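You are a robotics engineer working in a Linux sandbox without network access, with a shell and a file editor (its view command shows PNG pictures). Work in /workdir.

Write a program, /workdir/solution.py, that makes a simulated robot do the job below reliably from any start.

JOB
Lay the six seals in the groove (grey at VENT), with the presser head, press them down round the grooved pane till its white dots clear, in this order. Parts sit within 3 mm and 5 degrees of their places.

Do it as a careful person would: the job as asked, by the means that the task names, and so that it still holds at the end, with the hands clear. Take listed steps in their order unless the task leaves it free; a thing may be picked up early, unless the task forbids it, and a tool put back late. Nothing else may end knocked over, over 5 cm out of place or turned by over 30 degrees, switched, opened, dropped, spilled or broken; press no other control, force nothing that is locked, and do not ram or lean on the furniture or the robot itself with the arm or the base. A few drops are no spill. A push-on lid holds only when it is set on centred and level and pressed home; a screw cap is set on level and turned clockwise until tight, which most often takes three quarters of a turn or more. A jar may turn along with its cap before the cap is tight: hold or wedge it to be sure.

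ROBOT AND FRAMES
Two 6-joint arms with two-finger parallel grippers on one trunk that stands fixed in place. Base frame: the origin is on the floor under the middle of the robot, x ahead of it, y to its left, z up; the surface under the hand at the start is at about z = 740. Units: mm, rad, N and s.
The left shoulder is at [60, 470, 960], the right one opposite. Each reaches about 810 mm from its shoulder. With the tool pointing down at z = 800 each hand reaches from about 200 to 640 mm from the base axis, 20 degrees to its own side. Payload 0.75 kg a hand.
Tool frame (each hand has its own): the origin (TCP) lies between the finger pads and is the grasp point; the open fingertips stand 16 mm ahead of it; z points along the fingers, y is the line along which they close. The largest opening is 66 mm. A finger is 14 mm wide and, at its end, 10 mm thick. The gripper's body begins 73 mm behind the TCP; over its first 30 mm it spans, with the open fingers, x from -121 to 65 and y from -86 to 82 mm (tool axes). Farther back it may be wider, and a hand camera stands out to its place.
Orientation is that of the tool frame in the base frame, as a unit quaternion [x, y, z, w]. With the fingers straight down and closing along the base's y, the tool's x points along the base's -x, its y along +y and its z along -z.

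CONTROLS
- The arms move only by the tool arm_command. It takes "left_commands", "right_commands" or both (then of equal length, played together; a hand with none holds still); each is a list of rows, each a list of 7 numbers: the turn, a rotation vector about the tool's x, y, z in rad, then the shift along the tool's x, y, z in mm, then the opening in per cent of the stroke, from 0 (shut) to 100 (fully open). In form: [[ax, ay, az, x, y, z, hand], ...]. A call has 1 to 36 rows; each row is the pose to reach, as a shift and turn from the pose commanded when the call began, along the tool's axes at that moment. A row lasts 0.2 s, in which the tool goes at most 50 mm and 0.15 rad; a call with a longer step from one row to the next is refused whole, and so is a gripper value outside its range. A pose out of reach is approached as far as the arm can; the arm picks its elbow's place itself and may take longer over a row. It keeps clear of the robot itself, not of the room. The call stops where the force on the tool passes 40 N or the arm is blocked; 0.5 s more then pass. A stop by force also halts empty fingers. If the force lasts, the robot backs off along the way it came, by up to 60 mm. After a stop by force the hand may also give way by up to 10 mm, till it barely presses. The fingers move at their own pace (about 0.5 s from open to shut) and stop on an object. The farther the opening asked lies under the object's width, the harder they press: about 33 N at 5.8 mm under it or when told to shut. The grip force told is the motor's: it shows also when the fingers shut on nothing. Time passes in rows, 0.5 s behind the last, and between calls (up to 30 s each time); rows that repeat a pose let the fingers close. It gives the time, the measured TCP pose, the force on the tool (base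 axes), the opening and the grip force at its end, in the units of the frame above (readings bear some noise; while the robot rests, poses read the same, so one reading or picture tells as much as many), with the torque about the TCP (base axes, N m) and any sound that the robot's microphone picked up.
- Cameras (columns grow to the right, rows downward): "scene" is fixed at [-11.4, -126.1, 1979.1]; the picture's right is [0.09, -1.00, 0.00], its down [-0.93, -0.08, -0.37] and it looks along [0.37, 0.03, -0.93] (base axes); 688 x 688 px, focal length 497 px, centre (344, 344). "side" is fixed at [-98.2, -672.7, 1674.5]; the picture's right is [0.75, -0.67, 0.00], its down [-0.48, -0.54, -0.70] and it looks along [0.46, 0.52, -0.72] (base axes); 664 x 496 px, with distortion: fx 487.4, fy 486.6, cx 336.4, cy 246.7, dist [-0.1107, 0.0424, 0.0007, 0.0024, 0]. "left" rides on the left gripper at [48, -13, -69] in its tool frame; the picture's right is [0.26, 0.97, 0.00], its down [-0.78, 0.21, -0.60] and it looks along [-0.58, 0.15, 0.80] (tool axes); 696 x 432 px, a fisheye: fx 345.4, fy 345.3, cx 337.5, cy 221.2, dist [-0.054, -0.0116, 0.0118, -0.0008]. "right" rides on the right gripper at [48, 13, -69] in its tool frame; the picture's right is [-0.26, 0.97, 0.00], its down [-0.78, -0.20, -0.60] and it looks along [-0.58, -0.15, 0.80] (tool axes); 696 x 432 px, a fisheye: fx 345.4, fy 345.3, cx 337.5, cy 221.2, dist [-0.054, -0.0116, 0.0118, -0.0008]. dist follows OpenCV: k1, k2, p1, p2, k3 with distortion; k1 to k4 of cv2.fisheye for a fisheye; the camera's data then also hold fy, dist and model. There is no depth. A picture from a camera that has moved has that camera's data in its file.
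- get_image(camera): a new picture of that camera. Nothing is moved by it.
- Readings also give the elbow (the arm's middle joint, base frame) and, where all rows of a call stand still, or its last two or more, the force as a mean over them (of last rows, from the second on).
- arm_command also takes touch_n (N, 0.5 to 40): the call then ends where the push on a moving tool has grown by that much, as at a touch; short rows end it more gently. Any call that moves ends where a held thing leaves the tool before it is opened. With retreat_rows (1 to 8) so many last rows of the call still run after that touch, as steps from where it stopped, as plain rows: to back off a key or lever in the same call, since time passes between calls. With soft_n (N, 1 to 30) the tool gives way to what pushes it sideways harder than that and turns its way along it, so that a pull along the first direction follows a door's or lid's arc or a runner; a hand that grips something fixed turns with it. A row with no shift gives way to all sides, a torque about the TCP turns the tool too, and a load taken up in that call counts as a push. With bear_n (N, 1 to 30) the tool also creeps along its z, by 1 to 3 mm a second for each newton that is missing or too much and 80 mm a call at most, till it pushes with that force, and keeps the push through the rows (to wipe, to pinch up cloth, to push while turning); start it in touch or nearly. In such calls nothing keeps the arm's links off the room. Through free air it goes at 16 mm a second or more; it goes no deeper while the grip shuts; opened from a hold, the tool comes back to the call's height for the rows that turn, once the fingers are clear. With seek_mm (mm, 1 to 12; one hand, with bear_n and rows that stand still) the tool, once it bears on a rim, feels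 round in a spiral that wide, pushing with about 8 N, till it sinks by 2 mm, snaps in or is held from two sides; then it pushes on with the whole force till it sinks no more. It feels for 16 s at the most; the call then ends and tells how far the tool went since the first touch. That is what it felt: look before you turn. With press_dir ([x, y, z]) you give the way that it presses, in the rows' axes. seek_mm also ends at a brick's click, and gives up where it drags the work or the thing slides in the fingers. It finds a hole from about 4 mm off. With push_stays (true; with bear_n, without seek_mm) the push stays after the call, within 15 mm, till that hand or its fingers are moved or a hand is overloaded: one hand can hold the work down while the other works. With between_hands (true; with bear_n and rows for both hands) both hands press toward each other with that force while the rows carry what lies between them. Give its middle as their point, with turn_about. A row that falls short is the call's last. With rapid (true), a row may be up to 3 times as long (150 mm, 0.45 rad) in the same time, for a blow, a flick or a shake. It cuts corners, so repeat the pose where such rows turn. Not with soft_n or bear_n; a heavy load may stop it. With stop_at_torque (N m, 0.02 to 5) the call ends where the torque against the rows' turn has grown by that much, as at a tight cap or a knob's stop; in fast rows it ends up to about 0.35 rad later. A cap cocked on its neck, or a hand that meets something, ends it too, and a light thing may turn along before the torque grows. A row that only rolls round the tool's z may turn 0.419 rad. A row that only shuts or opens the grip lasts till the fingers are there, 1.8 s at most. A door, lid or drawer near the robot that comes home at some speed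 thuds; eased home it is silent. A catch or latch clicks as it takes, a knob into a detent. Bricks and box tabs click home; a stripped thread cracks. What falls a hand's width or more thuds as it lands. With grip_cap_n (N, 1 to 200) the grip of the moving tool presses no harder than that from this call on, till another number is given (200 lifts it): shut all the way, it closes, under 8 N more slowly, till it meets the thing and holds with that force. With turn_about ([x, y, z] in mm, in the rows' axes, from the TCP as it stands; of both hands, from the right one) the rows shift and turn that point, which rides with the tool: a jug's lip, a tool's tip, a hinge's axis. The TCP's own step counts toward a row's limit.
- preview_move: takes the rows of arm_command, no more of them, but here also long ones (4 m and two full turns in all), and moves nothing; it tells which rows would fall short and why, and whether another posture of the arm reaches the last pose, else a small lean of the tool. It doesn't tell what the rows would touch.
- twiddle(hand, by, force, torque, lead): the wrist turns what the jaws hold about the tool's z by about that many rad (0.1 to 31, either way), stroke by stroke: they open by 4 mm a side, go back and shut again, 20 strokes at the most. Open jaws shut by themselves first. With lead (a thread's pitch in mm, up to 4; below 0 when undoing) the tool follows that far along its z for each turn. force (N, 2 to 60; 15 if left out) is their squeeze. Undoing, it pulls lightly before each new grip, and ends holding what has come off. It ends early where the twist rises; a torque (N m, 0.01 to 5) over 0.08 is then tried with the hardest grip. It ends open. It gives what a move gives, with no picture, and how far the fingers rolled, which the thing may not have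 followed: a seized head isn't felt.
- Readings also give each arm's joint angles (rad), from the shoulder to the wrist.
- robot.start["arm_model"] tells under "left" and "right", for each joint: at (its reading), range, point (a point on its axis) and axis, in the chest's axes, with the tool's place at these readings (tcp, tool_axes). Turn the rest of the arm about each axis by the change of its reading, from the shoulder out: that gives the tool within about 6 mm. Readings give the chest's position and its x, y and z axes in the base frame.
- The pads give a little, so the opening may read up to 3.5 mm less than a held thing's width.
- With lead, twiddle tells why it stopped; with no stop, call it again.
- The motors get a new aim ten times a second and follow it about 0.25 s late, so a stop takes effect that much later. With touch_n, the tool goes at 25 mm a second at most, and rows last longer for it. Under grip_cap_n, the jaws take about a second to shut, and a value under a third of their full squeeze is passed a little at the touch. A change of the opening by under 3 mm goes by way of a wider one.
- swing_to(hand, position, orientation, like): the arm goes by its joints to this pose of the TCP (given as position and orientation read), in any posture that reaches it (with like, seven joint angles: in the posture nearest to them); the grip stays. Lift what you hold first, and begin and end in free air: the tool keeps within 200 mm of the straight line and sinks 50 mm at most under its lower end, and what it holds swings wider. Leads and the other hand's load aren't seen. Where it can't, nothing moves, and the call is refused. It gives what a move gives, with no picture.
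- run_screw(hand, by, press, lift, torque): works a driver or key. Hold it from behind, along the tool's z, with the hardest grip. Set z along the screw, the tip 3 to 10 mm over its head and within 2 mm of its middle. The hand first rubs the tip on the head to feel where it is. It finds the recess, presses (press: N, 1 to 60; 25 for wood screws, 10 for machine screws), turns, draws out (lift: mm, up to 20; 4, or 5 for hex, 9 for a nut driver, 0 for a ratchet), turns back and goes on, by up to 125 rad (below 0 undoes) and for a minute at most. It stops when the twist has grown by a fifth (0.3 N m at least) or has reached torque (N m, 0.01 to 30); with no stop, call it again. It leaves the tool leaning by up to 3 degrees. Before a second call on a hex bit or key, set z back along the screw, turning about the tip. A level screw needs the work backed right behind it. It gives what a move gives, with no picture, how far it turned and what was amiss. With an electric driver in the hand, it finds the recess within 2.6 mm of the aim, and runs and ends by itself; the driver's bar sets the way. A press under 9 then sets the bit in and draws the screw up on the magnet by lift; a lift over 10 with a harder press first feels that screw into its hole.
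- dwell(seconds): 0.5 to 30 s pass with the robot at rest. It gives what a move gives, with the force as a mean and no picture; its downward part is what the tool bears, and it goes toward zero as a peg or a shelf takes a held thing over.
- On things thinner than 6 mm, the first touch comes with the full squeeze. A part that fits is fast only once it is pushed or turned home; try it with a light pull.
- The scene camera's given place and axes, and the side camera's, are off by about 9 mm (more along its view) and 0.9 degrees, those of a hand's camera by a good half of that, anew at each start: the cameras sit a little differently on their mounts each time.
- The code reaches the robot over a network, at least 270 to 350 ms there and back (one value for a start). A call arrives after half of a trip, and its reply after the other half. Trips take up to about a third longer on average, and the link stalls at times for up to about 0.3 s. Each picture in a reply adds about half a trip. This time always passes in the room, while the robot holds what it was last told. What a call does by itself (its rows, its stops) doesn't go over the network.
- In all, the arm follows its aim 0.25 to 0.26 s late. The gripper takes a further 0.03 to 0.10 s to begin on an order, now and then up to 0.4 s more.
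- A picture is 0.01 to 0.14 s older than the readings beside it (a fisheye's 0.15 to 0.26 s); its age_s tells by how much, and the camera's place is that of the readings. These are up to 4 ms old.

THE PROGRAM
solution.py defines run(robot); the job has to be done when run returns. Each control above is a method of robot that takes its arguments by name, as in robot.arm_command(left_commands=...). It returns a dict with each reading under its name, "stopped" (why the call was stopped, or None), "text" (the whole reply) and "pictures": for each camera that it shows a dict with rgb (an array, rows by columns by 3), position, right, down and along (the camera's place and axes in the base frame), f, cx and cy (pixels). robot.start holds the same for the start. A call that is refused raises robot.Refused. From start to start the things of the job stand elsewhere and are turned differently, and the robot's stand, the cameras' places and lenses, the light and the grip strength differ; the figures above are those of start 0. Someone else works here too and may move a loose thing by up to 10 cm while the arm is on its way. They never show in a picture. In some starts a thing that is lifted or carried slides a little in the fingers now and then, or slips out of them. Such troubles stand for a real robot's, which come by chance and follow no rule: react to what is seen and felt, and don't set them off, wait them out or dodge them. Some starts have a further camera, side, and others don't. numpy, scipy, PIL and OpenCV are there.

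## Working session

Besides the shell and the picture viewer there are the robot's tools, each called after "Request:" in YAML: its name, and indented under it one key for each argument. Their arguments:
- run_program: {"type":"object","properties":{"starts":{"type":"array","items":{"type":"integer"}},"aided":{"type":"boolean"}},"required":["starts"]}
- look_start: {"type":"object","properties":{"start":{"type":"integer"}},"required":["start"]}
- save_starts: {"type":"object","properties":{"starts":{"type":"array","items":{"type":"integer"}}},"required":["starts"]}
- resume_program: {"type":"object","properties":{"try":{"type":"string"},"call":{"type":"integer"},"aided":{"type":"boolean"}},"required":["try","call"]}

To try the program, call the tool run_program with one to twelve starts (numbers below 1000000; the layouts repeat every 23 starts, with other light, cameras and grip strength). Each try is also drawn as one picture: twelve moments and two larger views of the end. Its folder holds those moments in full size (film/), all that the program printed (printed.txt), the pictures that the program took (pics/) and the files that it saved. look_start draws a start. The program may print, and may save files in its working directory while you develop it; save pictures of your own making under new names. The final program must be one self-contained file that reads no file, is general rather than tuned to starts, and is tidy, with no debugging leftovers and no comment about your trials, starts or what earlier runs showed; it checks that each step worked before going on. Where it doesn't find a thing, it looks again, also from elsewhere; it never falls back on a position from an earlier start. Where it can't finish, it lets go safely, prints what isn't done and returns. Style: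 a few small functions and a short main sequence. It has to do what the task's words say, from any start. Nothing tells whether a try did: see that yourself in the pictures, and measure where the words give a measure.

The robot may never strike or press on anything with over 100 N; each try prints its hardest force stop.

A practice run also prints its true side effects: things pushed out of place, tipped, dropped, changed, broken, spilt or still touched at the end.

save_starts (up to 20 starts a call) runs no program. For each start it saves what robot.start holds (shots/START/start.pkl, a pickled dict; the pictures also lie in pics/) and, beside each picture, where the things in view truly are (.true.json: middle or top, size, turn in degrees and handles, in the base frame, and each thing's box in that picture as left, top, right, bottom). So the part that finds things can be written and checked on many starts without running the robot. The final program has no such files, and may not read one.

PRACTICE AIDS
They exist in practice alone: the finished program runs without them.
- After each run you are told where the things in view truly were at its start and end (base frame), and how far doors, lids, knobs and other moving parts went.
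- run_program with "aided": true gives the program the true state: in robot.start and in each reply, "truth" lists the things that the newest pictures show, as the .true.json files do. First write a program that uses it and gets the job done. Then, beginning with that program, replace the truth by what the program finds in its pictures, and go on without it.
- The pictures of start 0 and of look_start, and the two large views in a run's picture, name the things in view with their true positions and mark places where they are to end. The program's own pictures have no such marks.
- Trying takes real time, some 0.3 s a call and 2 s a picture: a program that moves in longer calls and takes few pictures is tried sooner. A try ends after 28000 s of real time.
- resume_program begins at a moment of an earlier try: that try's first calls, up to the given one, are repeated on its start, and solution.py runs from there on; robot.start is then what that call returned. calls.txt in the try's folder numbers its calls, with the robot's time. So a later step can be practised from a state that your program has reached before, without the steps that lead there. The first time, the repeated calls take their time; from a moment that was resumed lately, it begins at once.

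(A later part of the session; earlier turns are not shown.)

```bash
cd /workdir && sed -n 850,1280p solution.py
```

```text
    def missing(self):
        needed = Counter(["presser", *(kind for index, (kind, _) in enumerate(SLOTS) if index not in self.laid)])
        return needed - Counter(part_of(thing) for thing in self.things)

    def searches(self):
        """What each fixed camera finds, and then what the hands' cameras find all over the table."""
        for name in self.cameras:
            view = self.fixed_view(name)
            for kinds in (LYING, *(LYING + (kind,) for kind in ON_EDGE)):
                yield [thing for thing in self.spot(view, kinds=kinds)
                       if all(thing.kind != phantom.kind or apart(thing, phantom) > 25 for phantom in self.phantoms)]
        for arm in self.arms:
            arm.opening = STROKE
            for point in GRID[25::55, ::55][self.allowed[25::55, ::55]]:
                if self.nearest_arm(flat(*point, TABLE, 0)) is arm:
                    for hand in self.stands(arm, [[*point, PANE_TOP + 30]])[:1]:
                        self.travel(arm, hand)
                        yield self.spot(arm.look(), np.linalg.norm(GRID - point, axis=2) < 190)
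            self.park(arm)

    def survey(self):
        """Finds the loose things anew, looking on from other places while some are missing."""
        for arm in self.arms:
            self.park(arm)
        self.things = []
        for found in self.searches():
            wanted = self.missing()
            for thing in found:
                if part_of(thing) in (wanted if on_table(thing) else self.missing()):
                    self.things = [other for other in self.things if apart(thing, other) > 18] + [thing]
            if not self.missing():
                return

    def nearest_arm(self, place):
        return min(self.arms, key=lambda arm: np.linalg.norm(arm.shoulder - place[:3, 3]))

    def standing(self):
        return [thing for thing in self.things if thing.kind in ON_EDGE and thing not in self.phantoms]

    def loose(self, kind):
        found = [thing for thing in self.things if thing.kind == kind]
        if not found:
            raise Trouble(f"no {kind} is in sight")
        return found

    def travel(self, arm, hand):
        """Goes to a pose by a way that clears what stands on the table."""
        goal, heights = arm.solve(hand), self.heights(arm.load)
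        points = hand_points(arm.opening)
        if arm.load:
            points = np.vstack([points, apply(arm.held, pieces_of(arm.load.kind).reshape(-1, 3)[::7])])

        def room(bow):
            tools = arm.route(arm.joints + arm.errors[:6], goal + arm.errors[:6], bow, np.linspace(0.04, 0.96, 24))
            return min(20, *(clearance(heights, apply(tool, points)) for tool in tools)) - bow / 40

        arm.drive(goal, bow=max((0, 60, 120, 180), key=room))

    def park(self, arm):
        """Folds an arm and turns it away from the pane, out of the way and out of the cameras' sight."""
        toward = self.pane[:2, 3] - arm.shoulder[:2]
        bearing = np.arctan2(toward[1], toward[0]) + np.sign(arm.shoulder[1]) * 115 * DEG
        rest = flat(*arm.shoulder[:2], arm.shoulder[2] + 30, bearing) @ pose((290, 0, 0)) @ downward(0, 0)
        if np.linalg.norm(arm.hand()[:3, 3] - rest[:3, 3]) > 120:
            self.travel(arm, rest)

    def stands(self, arm, points):
        """Easy hand poses from which the camera sees one of the points, the steepest and nearest first."""
        heights, body, found = self.heights(), hand_points(STROKE), []
        for point, far, heading, lean in itertools.product(points, (190, 260, 330), range(12), (0, 15, 30, 45)):
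            hand = pose(point) @ downward(30 * heading * DEG, lean * DEG) @ pose((0.34 * far - 48, 0, 69 - 0.94 * far))
            if arm.strain(hand) < 0.4 and clearance(heights, apply(hand, body)) > 55:
                found.append((lean + far / 4, hand))
        return [hand for _, hand in sorted(found, key=lambda entry: entry[0])]

    def viewpoints(self, arm, count):
        """Hand poses, as unlike each other as can be, from which the camera sees the pane."""
        found = self.stands(arm, apply(self.pane, [[0, y, 0] for y in (0, 60, -60, 120, -120)]))[:120]
        joints = np.array([arm.joints_for(hand) * [2, 2, 2, 2, 2, 0.7] for hand in found])
        chosen = [int(np.abs(joints[:, 5]).argmin())] if found else []
        while len(chosen) < min(count, len(found)):
            chosen.append(int(np.linalg.norm(joints[:, None] - joints[chosen], axis=2).min(1).argmax()))
        return [found[k] for k in sorted(chosen, key=lambda k: joints[k, 5])]

    def calibrate(self):
        """Finds each camera's seat from the fingers in its pictures, and the arms' errors from the pane."""
        sightings, prior = [], self.pane
        for arm in self.arms:
            shots = {}
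            for hand in self.viewpoints(arm, 5):
                self.travel(arm, hand)
                shots[arm.picture()] = arm.joints
            self.park(arm)
            arm.find_mount(shots)
            for view in 2 * list(shots):
                if view in shots and (camera := camera_by_pane(arm.placed(view, shots[view]), self.pane)) is not None:
                    sightings.append((arm, shots.pop(view), camera))
                    self.solve_errors(sightings, prior)
            if sum(sighting[0] is arm for sighting in sightings) < 2:
                raise Trouble(f"the {arm.side} hand's camera can't make out the pane")
        self.map_table(self.fixed_view(self.cameras[0]))

    def solve_errors(self, sightings, prior):
        """Finds the pane's pose and both arms' errors that explain all sightings best."""
        usual = np.r_[20, 20, 2 * DEG, 2 * [*np.array([1, 1, 1, 3, 1.5, 2]) * DEG, 1.5, 1.5, 1.5, *[0.4 * DEG] * 3]]

        def adopt(x):
            self.pane = prior @ flat(x[0], x[1], 0, x[2])
            self.arms[0].errors, self.arms[1].errors = x[3:].reshape(2, 12)

        def misses(x):
            adopt(x * usual)
            gaps = [difference(arm.hand(q) @ arm.mount, self.pane @ camera) for arm, q, camera in sightings]
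            return np.r_[x, (gaps / np.repeat([1.0, 0.2 * DEG], 3)).ravel()]

        adopt(least_squares(misses, np.zeros(len(usual)), loss="soft_l1", f_scale=2).x * usual)


def clearance(heights, points):
    return (points[:, 2] - heights[cells(points)]).min()


# ---------------------------------------------------------------- planning

@dataclass
class Plan:
    cost: float
    arm: Arm
    grip: np.ndarray        # the hand in the thing's frame
    gap: float              # the opening with which the fingers go round it
    target: np.ndarray


def seal_grip(kind, s, heading, lean):
    tips = station(kind, s) @ pose((0, 0, 5.8 + 5.5 * abs(np.sin(lean)))) @ downward(heading, lean)
    return tips @ pose((0, 0, -FINGERTIP))


def grips(arm, kind, exact=False):
    """Ways to hold a thing, with their costs. For exact work the camera must see a seal's near end."""
    found = []
    if kind == "presser":
        for heading, lean in itertools.product(np.arange(0, 360, 15) * DEG, np.arange(0, 46, 9) * DEG):
            tips = pose((0, 0, DISC_TOP + 2 + 12 * np.sin(lean))) @ downward(heading, lean)
            found.append((1.5 * lean, tips @ pose((0, 0, -FINGERTIP))))
        return sorted(found, key=lambda entry: entry[0])
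    half, leans = HALF_LENGTH[kind], np.array([0, 12, 24, 35, -12, -24]) * DEG
    for s, heading, lean in itertools.product(np.arange(6 - half, half - 5, 4), (0, np.pi), leans):
        grip = seal_grip(kind, s, heading, lean)
        near_end = apply(inv(grip) @ station(kind, -half * np.cos(heading)), SEAL_HEIGHT * UP)
        if not exact or (abs(s) < 42 and arm.sees(near_end)):
            found.append(((s / 22) ** 2 + abs(lean) * (1.5 if lean > 0 else 2.5), grip))
    return sorted(found, key=lambda entry: entry[0])


def effort(arm, hand, heights, kind):
    """The cost of having the open hand at a pose, and the widest opening that has room there."""
    for extra, cost in ((28, 0), (18, 0.3), (8, 1.5)):
        gap = extra + width_of(kind)
        if clearance(heights, apply(hand, hand_points(gap))) > 1:
            strain = max(arm.strain(hand), arm.strain(raised(hand, CARRY)))
            failures = sum(np.abs(difference(hand, other) * np.repeat([1, 60], 3)).max() < 10 for other in arm.failed)
            return cost + 2 * strain ** 2 + 4 * failures, min(gap - 4 * (extra > 8), 2 * DISC_RADIUS - 9)
    return np.inf, 0


def usable(arm, kind, places, choices, heights, most):
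    """The cheapest of the grips that work at one of the places: (cost, grip, gap, place)."""
    found = []
    for cost, grip in choices:
        if len(found) >= most and cost >= found[most - 1][0]:
            break
        (extra, gap), place = min(((effort(arm, place @ grip, heights, kind), place) for place in places),
                                  key=lambda entry: entry[0][0])
        if extra < np.inf:
            found = sorted(found + [(cost + extra, grip, gap, place)], key=lambda entry: entry[0])
    return found[:most]


def plan_move(arm, thing, holds, heights):
    """The best way to take a thing, among holds that are known to work at their targets; or None."""
    found = usable(arm, thing.kind, [thing.pose], [entry[:2] for entry in holds], heights, 1)
    if not found:
        return None
    cost, grip, gap, _ = found[0]
    return Plan(cost, arm, grip, gap, next(entry[3] for entry in holds if entry[1] is grip))


def turned(point):
    return [flat(*point, yaw) for yaw in np.arange(0, 360, 30) * DEG]


def free_places(bench, thing, heights, shared):
    """Places on the bare table for a thing: the nearest first, or those in easiest reach of both arms."""
    room = CELL * cv2.distanceTransform((bench.allowed & (heights <= TABLE)).astype(np.uint8), cv2.DIST_L2, 5)
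    spots = GRID[::7, ::7][((room > 25) & (GRID[..., 0] > PLATFORM_FRONT + 90))[::7, ::7]]
    origins = [arm.shoulder for arm in bench.arms] if shared else [thing.pose[:3, 3]]
    reach = np.max([np.linalg.norm(spots - origin[:2], axis=1) for origin in origins], axis=0)
    for spot in spots[np.argsort(reach)[:120]]:
        if thing.kind == "presser":
            if room[cells(spot)] > DISC_RADIUS + 22:
                yield Thing(thing.kind, flat(*spot, TABLE, 0))
            continue
        for place in turned([*spot, TABLE]):
            if room[cells(middle_line(Thing(thing.kind, place)))].min() > (55 if thing.kind in ON_EDGE else 24):
                yield Thing(thing.kind, place)


def some_places(bench, thing, shared):
    return [place.pose for place in itertools.islice(free_places(bench, thing, bench.heights(thing), shared), 48)]


def choose(bench, thing, arm, targets, choices):
    """Plans a thing's next move toward one of the targets, where arm is to set it down with one of the choices."""
    heights = bench.heights(thing)
    holds = usable(arm, thing.kind, targets, choices, heights, 60)
    direct = plan_move(arm, thing, holds, heights)
    if direct and direct.cost < 3.2:
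        return direct
    options = [direct] if direct else []
    for first in bench.arms:
        takes = usable(first, thing.kind, [thing.pose], grips(first, thing.kind), heights, 10)
        tries, shared = 0, first is not arm or np.linalg.norm(thing.pose[:3, 3] - arm.shoulder) > 560
        for place in free_places(bench, thing, heights, shared) if takes else ():
            there = usable(first, thing.kind, [place.pose], [entry[:2] for entry in takes], heights, 1)
            onward = there and plan_move(arm, place, holds[:24], heights)
            if onward:
                cost, grip, _, _ = there[0]
                gap = next(entry[2] for entry in takes if entry[1] is grip)
                options.append(Plan(3 + 0.5 * cost + onward.cost, first, grip, gap, place.pose))
                tries += 1
                if tries == 12:
                    break
    return min(options, key=lambda plan: plan.cost, default=None)


def slot_targets(bench, index, shift=0):
    kind, slot = SLOTS[index]
    place = bench.pane @ slot @ station(kind, shift)
    return [place] if kind == "corner" else [place, place @ flat(0, 0, 0, np.pi)]


# ---------------------------------------------------------------- measuring with a hand's camera

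def fit_loose(view, thing, starts, doubt, reaches):
    """The best fit of a thing, upright or, if it can lie so, on its side."""
    fits = [best_fit(view, starts, outline_of(thing.kind, on_side), doubt, reaches)
            for on_side in {False, thing.kind in ("straight", "vent")}]
    return max(fits, key=lambda found: found[1] * found[2])


def alike(view, thing, z):
    """The shift along the line of sight that brings a thing's centre to a level."""
    ray = view.camera[:3, 3] - centre(thing)
    return pose(ray * (z - centre(thing)[2]) / ray[2])


def fit_askew(view, thing, spin):
    """Fits a thing that may rest on the pane, on the pane's edge or on a seal. The table's level wins a near tie."""
    middle = pose(apply(inv(thing.pose), centre(thing)))
    starts = [alike(view, thing, TABLE + z) @ thing.pose @ middle @ pose(turn=turn) @ inv(middle)
              for z in (8, 22, 36) for turn in (np.zeros(3), *0.25 * circle(6))]
    askew = fit_loose(view, thing, starts, [8, 8, 8, 0.15, 0.15, spin], (9, 7, 5, 3, 2, 1.5))
    lowered = alike(view, Thing(thing.kind, askew[0]), TABLE + middle[2, 3]) @ askew[0]
    start = flat(*lowered[:2, 3], TABLE, yaw_of(lowered))
    level = fit_loose(view, thing, [start], [6, 6, 1.5, 0.01, 0.01, spin], (4, 3, 2, 1.5))
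    return level if level[2] > 0.9 * askew[2] or askew[0][2, 2] < np.cos(35 * DEG) else askew


def measure(bench, view, thing, wide):
    """Fits a loose thing's pose near where it is thought to be. Tells whether it is there."""
    bare, spin = view.hidden.copy(), 1e-4 if thing.kind == "presser" else 0.1
    if on_table(thing):
        view.hide(PANE_SLAB, bench.pane)
    doubt = [6, 6, 1.5, 0.01, 0.01, spin] if on_table(thing) else [6, 6, 2.5, 0.02, 0.05, spin]
    starts = [thing.pose @ lengthwise(thing.kind, s) for s in ((0, -5, 5) if wide else (0,))]
    if wide and thing.kind == "presser":
        sight_line = unit((thing.pose - view.camera)[:3, 3] * [1, 1, 0])
        starts += [pose(far * sight_line) @ thing.pose for far in (-24, -12, 12, 24, 36)]
    reaches = (7, 5, 3, 2, 1.5) if wide else (4, 3, 2, 1)
    found, share, count = fit_loose(view, thing, starts, doubt, reaches)
    if wide and share < 0.85:
        starts += [thing.pose @ lengthwise(thing.kind, s) for s in (-14, 14, -26, 26)]
        found, share, count = fit_loose(view, thing, starts, doubt, reaches)
    if wide and thing.kind not in ON_EDGE and (share < 0.7 or beyond_pane(bench.pane, centre(thing)) < 50):
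        view.hidden = bare
        other = fit_askew(view, thing, spin)
        if other[1] > 0.75 and other[2] > 1.25 * count:
            found, share, count = other
    if share < (0.65 if thing.kind in ON_EDGE else 0.5) or count < 18:
        return False
    thing.pose = found
    if not on_table(thing) and beyond_pane(bench.pane, centre(thing)) < -10:
        thing.pose = raised(found, max(0, PANE_TOP - GROOVE_DEPTH + 1 - centre(thing)[2]))
    return True


def find_as(bench, view, thing, kind):
    """Searches a picture for that kind of thing near where a thing was. Gives it, measured, or None."""
    near = np.linalg.norm(GRID - thing.pose[:2, 3], axis=2) < 190
    seen = [other for other in bench.spot(view, near, (kind,) if kind in ON_EDGE else LYING)
            if other.kind == kind and apart(other, thing) < 40]
    found = min(seen, key=lambda other: apart(other, thing), default=Thing(kind, thing.pose))
    return found if measure(bench, view, found, True) else None


def inspect(bench, plan, thing):
    """Looks at a thing from above its grip, and finds it anew. From afar, a corner on its edge can look flat."""
    arm, hand = plan.arm, thing.pose @ plan.grip
    heights, body = bench.heights(), hand_points(STROKE)
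    stands = [raised(hand @ pose((x, 0, -back)), up) for x, back, up in
              ((30, 100, 0), (0, 70, 40), (30, 70, 20), (10, 100, 0), (30, 30, 60), (0, 20, 60), (0, 0, CARRY))]
    stands.sort(key=lambda T: max(arm.strain(T), 0.5) + 9 * (clearance(heights, apply(T, body)) < 20))
    arm.opening = STROKE
    for stand in [T for T in stands if arm.strain(T) < np.inf][:2]:
        bench.travel(arm, stand)
        view = arm.look()
        if found := find_as(bench, view, thing, thing.kind):
            thing.pose = found.pose
            return
        for kind in ("corner", *ON_EDGE) if part_of(thing) == "corner" else ():
            if kind != thing.kind and (found := find_as(bench, view, thing, kind)):
                thing.kind, thing.pose = kind, found.pose
                raise Trouble("a corner lies otherwise than it seemed to")
    bench.phantoms.append(thing)
    raise Trouble(f"the {thing.kind} is not where it was")


def holds_on_side(arm):
    return arm.load.kind != "presser" and arm.gap > 13.3


def measure_held(arm, view):
    """Fits the pose, in the hand, of the thing between the fingers, which may have slid since it was gripped."""
    kind, hand, pivot = arm.load.kind, arm.hand(), inv(arm.held) @ pose((0, 0, FINGERTIP - 4))
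    small = [(0, 0, 0), (0, 3, 0), (0, 0, 0.07), (0, 0, -0.07), (-8, 0, 0), (-4, 0, 0), (4, 0, 0), (8, 0, 0)]
    large = list(itertools.product((0, -6, 6), (0, -4, 4, 8, 13, 18), np.arange(-4, 5) * 0.09))

    def start(along, down, tilt):
        shift = pose(along * unit(pivot[:3, 0] * [1, 1, 0])) if kind == "presser" else lengthwise(kind, along)
        return hand @ arm.held @ shift @ pivot @ pose((0, 0, down), (0, tilt, 0)) @ inv(pivot)

    for slides, enough in ((small, 0.45), (large, 0.7)):
        found, share, count = best_fit(view, itertools.starmap(start, slides), outline_of(kind, holds_on_side(arm)),
                                       [3, 0.5, 1.2, 0.008, 0.03, 0.03], (3, 2, 1, 0.7), pivot)
        if share > enough and count >= 12:
            break
    else:
        raise Trouble(f"the {kind} can't be made out in the fingers")
    held = inv(hand) @ found
    slid = difference(held @ pivot, arm.held @ pivot)
    if slid[2] > 4.5 or abs(slid[4]) > 0.17:
        arm.held = held
        raise Trouble(f"the {kind} has slid in the fingers")
    return held


# ---------------------------------------------------------------- taking and setting down

def settle(arm, hand):
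    """Comes down to a pose. It never goes back up, since friction makes a short way up overshoot."""
    for _ in range(4):
        arm.move(hand, 8)
        miss = difference(arm.hand(), hand)[:3]
        if np.abs(miss[:2]).max() < 2.2 and miss[2] < 1.2:
            return
    if np.abs(miss).max() > 6:
        raise Trouble(f"the {arm.side} hand does not get to its place")


def way_out(bench, arm, thing, hand):
    """The shortest shift, in the arm's reach, that brings a seal out from under the pane's edge."""
    def room(shift):
        return beyond_pane(bench.pane, middle_line(thing) + shift).min()

    if thing.kind == "presser" or not on_table(thing) or room(0) > 14:
        return np.zeros(3)
    for far, way in itertools.product(range(4, 200, 4), circle(24)):
        if room(far * way) > 14 and room(4 * way) > room(0) - 0.5:
            if max(arm.strain(pose(far * way + up * UP) @ hand) for up in (0, CARRY)) < np.inf:
                return far * way
    raise Trouble(f"the {thing.kind} can't be drawn out from under the pane")


def lift(arm, height=CARRY):
    arm.move(raised(arm.hand(), max(0, TABLE + height - (arm.hand() @ arm.held)[2, 3])), 20)


def grip(arm, thing, before, hand, gap):
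    """Goes by way of before to hand, anew if it ends too deep, and grips a thing. Gives its pose in the hand."""
    arm.opening = gap
    for _ in range(3):
        settle(arm, before)
        settle(arm, hand)
        if (inv(hand) @ arm.hand())[2, 3] < 2.4:
            break
    arm.fingers(0)
    if abs(arm.gap - width_of(thing.kind)) > 4.5:
        raise Trouble(f"the fingers missed the {thing.kind}")
    miss = inv(arm.hand()) @ hand
    return pose((miss[0, 3], 0, miss[2, 3]), (0, turn_of(miss)[1], 0)) @ inv(hand) @ thing.pose


def take(bench, plan, thing):
    """Measures a thing once more from close by, grips it, lifts it and checks the hold."""
    arm = plan.arm
    arm.opening = STROKE
    bench.travel(arm, raised(thing.pose @ plan.grip, 45 if thing.kind == "presser" else 32))
    if not measure(bench, arm.look(), thing, False):
        raise Trouble(f"the {thing.kind} is not where it was")
    hand = thing.pose @ plan.grip
    shift = way_out(bench, arm, thing, hand)
    arm.held = grip(arm, thing, raised(hand, 26), hand, plan.gap)
    if shift.any():
        arm.move(pose(shift + 1.5 * UP) @ arm.hand(), 10)
        thing.pose = pose(shift) @ thing.pose
    if thing.kind == "presser" and bench.home is None:
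        bench.home = thing.pose
    arm.load = thing
    lift(arm)
    measure_held(arm, arm.look())


def release(arm):
    """Opens the fingers and lifts them off."""
    arm.load = None
    arm.fingers(min(arm.gap + 13, STROKE))
    arm.move(raised(arm.hand(), 50), 15, learn=False)


def set_down(bench, arm, place, height=CARRY):
```

```bash
cd /workdir && sed -n 1280,1700p solution.py; grep -n -E "open\(|truth|pickle|imwrite|np\.save|np\.load" solution.py; cmp solution.py runs/062_start148/solution.py && cmp solution.py runs/057_start124/solution.py && echo "same as tried"
```

```text
def set_down(bench, arm, place, height=CARRY):
    """Stands what the hand holds on the table."""
    bench.travel(arm, raised(place, TABLE + height - place[2, 3]) @ inv(arm.held))
    with suppress(Trouble):
        arm.held = measure_held(arm, arm.look())
    arm.move(raised(place, 8) @ inv(arm.held), 20)
    arm.move(raised(place, -2) @ inv(arm.held), 3, learn=False)
    arm.load.pose = place
    release(arm)


def fetch(bench, thing, arm, targets, choices):
    """Gets a thing into a hand, by way of the table if need be. Gives the target that the grip suits."""
    for _ in range(4):
        plan, looked = choose(bench, thing, arm, targets, choices), []
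        while plan and plan.arm not in looked:
            looked.append(plan.arm)
            bench.park(next(other for other in bench.arms if other is not plan.arm))
            with plan.arm.trying(thing.pose @ plan.grip):
                inspect(bench, plan, thing)
            plan = choose(bench, thing, arm, targets, choices)
        if not plan:
            break
        bench.park(next(other for other in bench.arms if other is not plan.arm))
        with plan.arm.trying(thing.pose @ plan.grip):
            take(bench, plan, thing)
        if any(plan.target is target for target in targets):
            return plan.target
        set_down(bench, plan.arm, plan.target)
    bench.phantoms.append(thing)
    raise Trouble(f"no way was found to take the {thing.kind}")


def let_go(bench):
    """Puts back what the hands hold, by a high way since it may hang askew, and lifts them clear."""
    for arm in bench.arms:
        for height in (CARRY + 40, CARRY):
            if arm.load and arm.gap > 4:
                with suppress(Trouble):
                    lift(arm, height)
                    set_down(bench, arm, arm.load.pose, height)
        if arm.load or arm.hand()[2, 3] < PANE_TOP + 30:
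            release(arm)


# ---------------------------------------------------------------- laying a seal

def hide_laid(bench, view, pane):
    for index, other in bench.laid.items():
        view.hide(pieces_of(other.kind), pane @ SLOTS[index][1])


def sight(bench, arm, pane):
    """One picture gives both the seal's pose in the hand and the pane's pose."""
    view = arm.look()
    held = measure_held(arm, view)
    hide_laid(bench, view, pane)
    view.hide(pieces_of(arm.load.kind), arm.hand() @ held)
    return held, fit_pane(view, pane)[0]


def offsets(arm, held, place):
    """How far points along the held seal lie from their places: along, across and above."""
    frames = STATIONS[arm.load.kind][::6]
    return (inv(place @ frames) @ arm.hand() @ held @ frames)[:, :3, 3]


def steer(arm, held, target):
    for _ in range(5):
        arm.nudge(target, held)
        if (np.abs(offsets(arm, held, target)).max(0) < [0.7, 1.0, 2]).all():
            break


def rub_in(arm, held, place):
    """Presses lightly and works the seal to and fro, so that its foot finds the groove between the dividers."""
    ahead, _, above = offsets(arm, held, place).mean(0)
    tool = arm.forward(arm.led(arm.solve(raised(place, max(above - 5.5, -2.5)) @ inv(held)), arm.SHOULDER))
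    rows = np.arange(1, 23)[:, None]
    ways = np.sin(rows * [0.6, 1.15, 1.7]) * [-10 * np.sign(ahead), 4, 0.02] * np.interp(rows, [15, 22], [1, 0])
    seals = [place @ station(arm.load.kind, along) @ flat(0, across, 0, yaw) for along, across, yaw in ways]
    arm.play([arm.forward(arm.bounded(arm.refine(arm.joints, seal @ inv(place) @ tool))) for seal in seals])


def short_of_glass(held, place):
    """The place, raised as far as a low grip needs to keep the fingertips from bearing on the glass."""
    tips = apply(inv(held), [[4.7 * sx, 7 * sy, FINGERTIP] for sx, sy in SIGNS])[:, 2].min()
    if tips < 0.5:
        raise Trouble("the fingers hold the seal too low to set it in the groove")
    return raised(place, max(0, GROOVE_DEPTH - 1 - tips))


def insert(arm, held, place):
    """Lowers the held seal into its place. Tells whether it went in."""
    def within(along, across, above):
        off = offsets(arm, held, place)
        return (np.abs(off[:, :2]) < [along, across]).all() and off[:, 2].mean() < above

    arm.move(raised(place, 24) @ inv(held), 10)
    for height in (19, 8):
        steer(arm, held, raised(place, height))
    arm.nudge(raised(place, -1), held, learn=False)
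    if within(1.1, 1.1, 0.6):
        return True
    rub_in(arm, held, place)
    return within(3.5, 2.2, 1.5)


def lay(bench, arm, target):
    """Measures seal and groove from just inside the groove, where both are in plain sight, and lays the seal."""
    slot = inv(bench.pane) @ target
    beside = flat(*-28 * np.sign(slot[:3, 1] @ slot[:3, 3]) * slot[:2, 1], 0, 0) @ slot
    bench.travel(arm, raised(bench.pane @ beside, TABLE + CARRY - target[2, 3]) @ inv(arm.held))
    held, pane = sight(bench, arm, bench.pane)
    for attempt in range(3):
        if attempt:
            arm.move(raised(arm.hand(), 26), 8, learn=False)
        arm.move(raised(pane @ beside, 24) @ inv(held), 10)
        held, pane = sight(bench, arm, pane)
        try:
            if insert(arm, held, short_of_glass(held, pane @ slot)):
                break
        except Trouble:
            if attempt == 2:
                raise
    arm.load.pose = target
    release(arm)


# ---------------------------------------------------------------- pressing

def press(bench, arm, point):
    """Sets the presser's disc on a seal and bears down on it."""
    def cost(place):
        q = arm.joints_for(place @ inv(arm.held))
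        return np.inf if q is None else arm.strain(place @ inv(arm.held)) + 0.1 * abs(q[5] - arm.joints[5])

    place = min(turned(point), key=cost)
    bench.travel(arm, raised(place, 24) @ inv(arm.held))
    held = measure_held(arm, arm.look())
    arm.move(raised(place, 7) @ inv(held), 10)
    arm.move(raised(place, -1) @ inv(held), 3, learn=False)
    arm.push(point, PRESS_FORCE)
    arm.move(raised(place, 24) @ inv(held), 10, learn=False)


def press_points(bench):
    """For each dot that is still to be pressed, in order round the pane, the point beside it on top of its seal."""
    dots = sorted(set(np.ndindex(DOTS.shape[:2])) - bench.pressed, key=lambda dot: np.arctan2(*DOTS[dot][1::-1]))
    line = GROOVE[:, :3, 3] + SEAL_HEIGHT * UP
    return {dot: apply(bench.pane, line[np.linalg.norm(line - DOTS[dot], axis=1).argmin()]) for dot in dots}


# ---------------------------------------------------------------- turning a seal that has fallen over
# A turn is the seal's new frame in its old one, and how far from its middle the second hand grips it.

HALF_TURN = pose((0, 0, SEAL_HEIGHT), (0, np.pi, 0)), -19
QUARTER_TURN = pose((0, SEAL_HEIGHT / 2, 6), (np.pi / 2, 0, 0)), 19


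def passing_grip(kind, s, way):
    return seal_grip(kind, s * way, np.pi * (way < 0), 30 * DEG)


def back(hand, far):
    return hand @ pose((0, 0, -far))


def meeting(giver, give, taker, receive):
    """A pose in the air for a seal, at which both hands hold it easily, each from its own side."""
    def cost(air):
        strain = giver.strain(air @ give)
        if strain < np.inf:
            strain += giver.strain(back(air @ give, 70))
            strain += sum(taker.strain(back(air @ receive, far)) for far in (0, 70))
        return strain + (air @ give - air @ receive)[:3, 2] @ unit(giver.shoulder - taker.shoulder)

    points = (giver.shoulder + taker.shoulder) / 2 + [[270, 0, -30], [270, 0, 40], [210, 0, -10]]
    turns = Rotation.from_euler("zyz", DEG * np.mgrid[:360:20, 10:180:20, :360:20].reshape(3, -1).T).as_rotvec()
    return min((pose(point, turn) for point in points for turn in turns), key=cost)


def withdraw(arm):
    arm.load = None
    arm.fingers(30)
    arm.move(back(arm.hand(), 70), 15, learn=False)


def turn_over(bench, seal, turn, s):
    """Passes a seal to the other hand, which grips it from another side and stands it on the table."""
    (giver, taker), places = bench.arms, some_places(bench, seal, shared=True)
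    fetch(bench, seal, giver, places, [(0, passing_grip(seal.kind, -19, way)) for way in (1, -1)])
    receive = passing_grip(seal.kind, -s, -np.sign(inv(giver.held)[0, 2])) @ pose((0, 0, 2))
    landings = usable(taker, seal.kind, places, [(0, receive)], bench.heights(seal), 1)
    if not landings:
        raise Trouble(f"there is no room to turn the {seal.kind} over")
    air = meeting(giver, inv(giver.held), taker, turn @ receive)
    bench.travel(giver, back(air @ inv(giver.held), 70))
    taker.opening = 40
    bench.travel(taker, back(air @ turn @ receive, 70))
    try:
        giver.move(air @ inv(giver.held), 15)
        offered = Thing(seal.kind, giver.hand() @ measure_held(giver, giver.look()) @ turn)
        taker.held = grip(taker, offered, back(offered.pose @ receive, 26), offered.pose @ receive, 40)
    except Trouble:
        withdraw(taker)
        bench.park(taker)
        raise
    taker.load, seal.pose = seal, landings[0][3]
    withdraw(giver)
    taker.move(back(taker.hand(), 70), 15)
    bench.park(giver)
    set_down(bench, taker, seal.pose)


def tip_over(bench, seal):
    """Sets a corner that stands on its edge down at a slant, so that it falls flat."""
    arm = bench.nearest_arm(seal.pose)
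    places = [place @ pose((0, 0, 10), (30 * DEG, 0, 0)) for place in some_places(bench, seal, shared=False)]
    set_down(bench, arm, fetch(bench, seal, arm, places, grips(arm, seal.kind)))


# ---------------------------------------------------------------- checking the laid seals

SQUARE = np.stack([*np.meshgrid(np.arange(-6, 7), np.arange(-6, 7)), np.zeros((13, 13))], -1)


def colour_at(view, points, frame):
    rgb, seen = view.sample(view.project(np.reshape(points, (1, -1, 3)), frame))
    return np.median(rgb[seen] if seen.any() else rgb[0], axis=0)


def seat_heights(bench, view, index):
    """How far each third of a seal's top lies off its level. A bare groove or a wrong shade counts as far off."""
    kind, slot = SLOTS[index]
    bare = view.hidden.copy()
    hide_laid(bench, view, bench.pane)
    pane = fit_pane(view, bench.pane)[0]
    view.hidden, place, count = bare, pane @ slot, len(STATIONS[kind]) - 2
    light = colour_at(view, 0.6 * DOTS[index].mean(0) + 5 * SQUARE, pane)[1]
    foot, top = (colour_at(view, STATIONS[kind][:, :3, 3] + z * UP, place) / light for z in (5, 15))
    if foot @ ORANGE > 0.28 or (top[1] > 0.55) != (kind == "vent"):
        return np.full(3, 9.0)
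    outline = seal_outline(kind)(inv(place) @ view.camera[:, 3])
    upper = outline[0][:2 * count, 2].reshape(2, count).argmax(0) * count + np.arange(count)
    outline = [column[upper] for column in outline]
    edges, normals, found, in_sight = find_edges(view, place, outline, 7)
    at, higher = (view.project(outline[0] + z * UP, place) for z in (-1, 0))
    heights = np.where(found, ((edges - at) * normals).sum(1) / ((higher - at) * normals).sum(1), 9)
    # Dark things behind a seal can only make it look taller, so the low values count.
    thirds = np.abs([np.percentile(part, 25) for part in np.array_split(np.where(in_sight, heights, 9), 3)])
    return thirds


def dots_clear(bench, view, index):
    """Whether the glass has its green tint where a seal's two dots were. Glare is white too, and counts as a dot."""
    rgb, seen = view.sample(view.project(SQUARE * [12, 19, 0], bench.pane))
    _, green, blue = rgb[seen].T
    for dot in DOTS[index]:
        rgb, seen = view.sample(view.project(dot + SQUARE, bench.pane))
        if not seen.all():
            return False
        whiteness = (rgb[..., 2] - np.percentile(blue / (green + 1), 10) * rgb[..., 1]) / np.median(green)
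        if cv2.erode(whiteness, np.ones((5, 5), np.uint8))[2:-2, 2:-2].max() > 0.07:
            return False
    return True


def looks(bench, index):
    """Up to three pictures of a laid seal, taken at a slant from its inner side."""
    arm, (kind, slot) = bench.arms[0], SLOTS[index]
    middle = bench.pane @ slot @ pose(STATIONS[kind][:, :3, 3].mean(0))
    stands = bench.stands(arm, [middle[:3, 3]])
    arm.opening = STROKE
    for aside in (0, 80, -80)[:len(stands)]:
        eye = apply(middle, [aside, 140, 130])
        stands.sort(key=lambda hand: -np.linalg.norm((hand @ arm.mount)[:3, 3] - eye))
        bench.travel(arm, stands.pop())
        yield arm.look()


def high_end(bench, index):
    """0 for a seal that sits in the groove, else -1 or 1 for the end that stands higher."""
    slopes = []
    for view in looks(bench, index):
        heights = seat_heights(bench, view, index)
        if heights.max() < 1.6:
            return 0
        slopes.append(heights[-1] - heights[0])
    return 1 if np.median(slopes) > 0 else -1


# ---------------------------------------------------------------- the job

def prepare(bench):
    bench.find_pane()
    bench.calibrate()


def gather(bench):
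    """Finds the loose things, tips over what stands on its edge and moves what lies astray on the pane off it."""
    arm = bench.arms[0]
    if not bench.standing():
        bench.survey()
    for seal in bench.standing()[:1]:
        tip_over(bench, seal)
        bench.survey()
    for thing in sorted(bench.things, key=lambda thing: -centre(thing)[2]):
        if not on_table(thing):
            places = some_places(bench, thing, shared=thing.kind == "presser")
            set_down(bench, arm, fetch(bench, thing, arm, places, grips(arm, thing.kind)))


def lay_seal(bench, index):
    """Lays a seal and checks it.

    A seal that rests on a divider is laid again a little farther from it. If it still won't go in,
    it is upside down from a fall and is turned over, as is one that lies on its side.
    """
    arm, kind, shift = bench.arms[0], SLOTS[index][0], 0
    choices, targets = grips(arm, kind, exact=True), slot_targets(bench, index)
    seal = min(bench.loose(kind), key=lambda seal: getattr(choose(bench, seal, arm, targets, choices), "cost", np.inf))
    for _ in range(6):
        target = fetch(bench, seal, arm, slot_targets(bench, index, shift), choices)
        if holds_on_side(arm):
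            set_down(bench, arm, seal.pose)
            turn_over(bench, seal, *QUARTER_TURN)
            continue
        with arm.trying(target @ inv(arm.held)):
            lay(bench, arm, target)
        bench.laid[index] = seal
        end = high_end(bench, index)
        if not end:
            bench.things.remove(seal)
            return
        del bench.laid[index]
        shift = 0 if shift else -1.3 * end
        if not shift:
            turn_over(bench, seal, *HALF_TURN)
    raise Trouble(f"a {kind} seal does not go into the groove")


def lay_seals(bench):
    for index in range(len(SLOTS)):
        if index not in bench.laid:
            lay_seal(bench, index)
    for index in sorted(bench.laid.keys() - {index for index, _ in bench.pressed}):
        if high_end(bench, index):
            raise Trouble(f"a {bench.laid.pop(index).kind} seal has come out of the groove")


def press_seals(bench):
    arm, points = bench.arms[0], press_points(bench)
    if not points:
        return
    presser = bench.loose("presser")[0]
    farthest = max(points.values(), key=lambda point: np.linalg.norm(point - arm.shoulder))
    fetch(bench, presser, arm, turned(farthest), grips(arm, "presser"))
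    for dot, point in points.items():
        press(bench, arm, point)
        bench.pressed.add(dot)
    set_down(bench, arm, presser.pose)


def all_dots_clear(bench):
    """Looks at the dots. Where one still shows, its seal counts as not pressed."""
    for index in sorted(bench.laid.keys() - bench.done):
        if any(dots_clear(bench, view, index) for view in looks(bench, index)):
            bench.done.add(index)
        else:
            bench.pressed -= {(index, 0), (index, 1)}
    return len(bench.done) == len(SLOTS)


def seal_pane(bench):
    gather(bench)
    lay_seals(bench)
    for _ in range(2):
        press_seals(bench)
        if all_dots_clear(bench):
            return
    bench.laid = {index: bench.laid[index] for index in bench.done}
    raise Trouble("some dots did not clear")


def return_presser(bench):
    for _ in range(3):
        bench.survey()
        presser = bench.loose("presser")[0]
        if apart(presser, Thing("presser", bench.home)) < 20:
            return
        arm = bench.nearest_arm(bench.home)
        set_down(bench, arm, fetch(bench, presser, arm, [bench.home], grips(arm, "presser")))
    raise Trouble("the presser is not in its place")


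def clear_hands(bench):
    for arm in bench.arms:
        bench.park(arm)


def persist(bench, step, tries):
    """Runs a step until it works, letting go after each trouble. Tells whether it worked."""
    for _ in range(tries):
        try:
            let_go(bench)
            step(bench)
            return True
        except (Trouble, ValueError, bench.robot.Refused) as trouble:
            print(f"Trouble in {step.__name__}: {trouble}")
    return False


def run(robot):
    bench = Bench(robot)
    if not (persist(bench, prepare, 3) and persist(bench, seal_pane, 12)):
        print(f"Not done: of six seals, {len(bench.laid)} are laid and {len(bench.done)} are pressed down.")
    if bench.home is not None and not persist(bench, return_presser, 4):
        print("Not done: the presser head is not back in its place.")
    if not persist(bench, clear_hands, 3):
        print("Not done: the hands are not clear.")
same as tried
```

```bash
cd /workdir && for s in $(seq 124 135); do echo "== $s"; cat runs/057_start$s/printed.txt; done; grep -l "not where it was" runs/057_*/printed.txt runs/062_*/printed.txt | wc -l
```

```text
== 124
== 125
Trouble in seal_pane: the straight is not where it was
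Trouble in seal_pane: the presser has slid in the fingers
== 126
== 127
Trouble in seal_pane: the corner is not where it was
Trouble in seal_pane: the corner has slid in the fingers
== 128
== 129
Trouble in seal_pane: the corner has slid in the fingers
== 130
Trouble in seal_pane: the corner is not where it was
Trouble in seal_pane: the corner is not where it was
== 131
== 132
Trouble in seal_pane: the corner is not where it was
Trouble in seal_pane: stopped in row 7 (left hand): the held thing left the tool; the commanded pose is now the measured one
== 133
== 134
== 135
Trouble in seal_pane: stopped in row 1 (left hand): the force on the tool passed its limit at 40 N (the readings are from after the stop); the commanded pose is now the measured one
Trouble in seal_pane: stopped in row 10 (left hand): the held thing left the tool; the commanded pose is now the measured one
6
```

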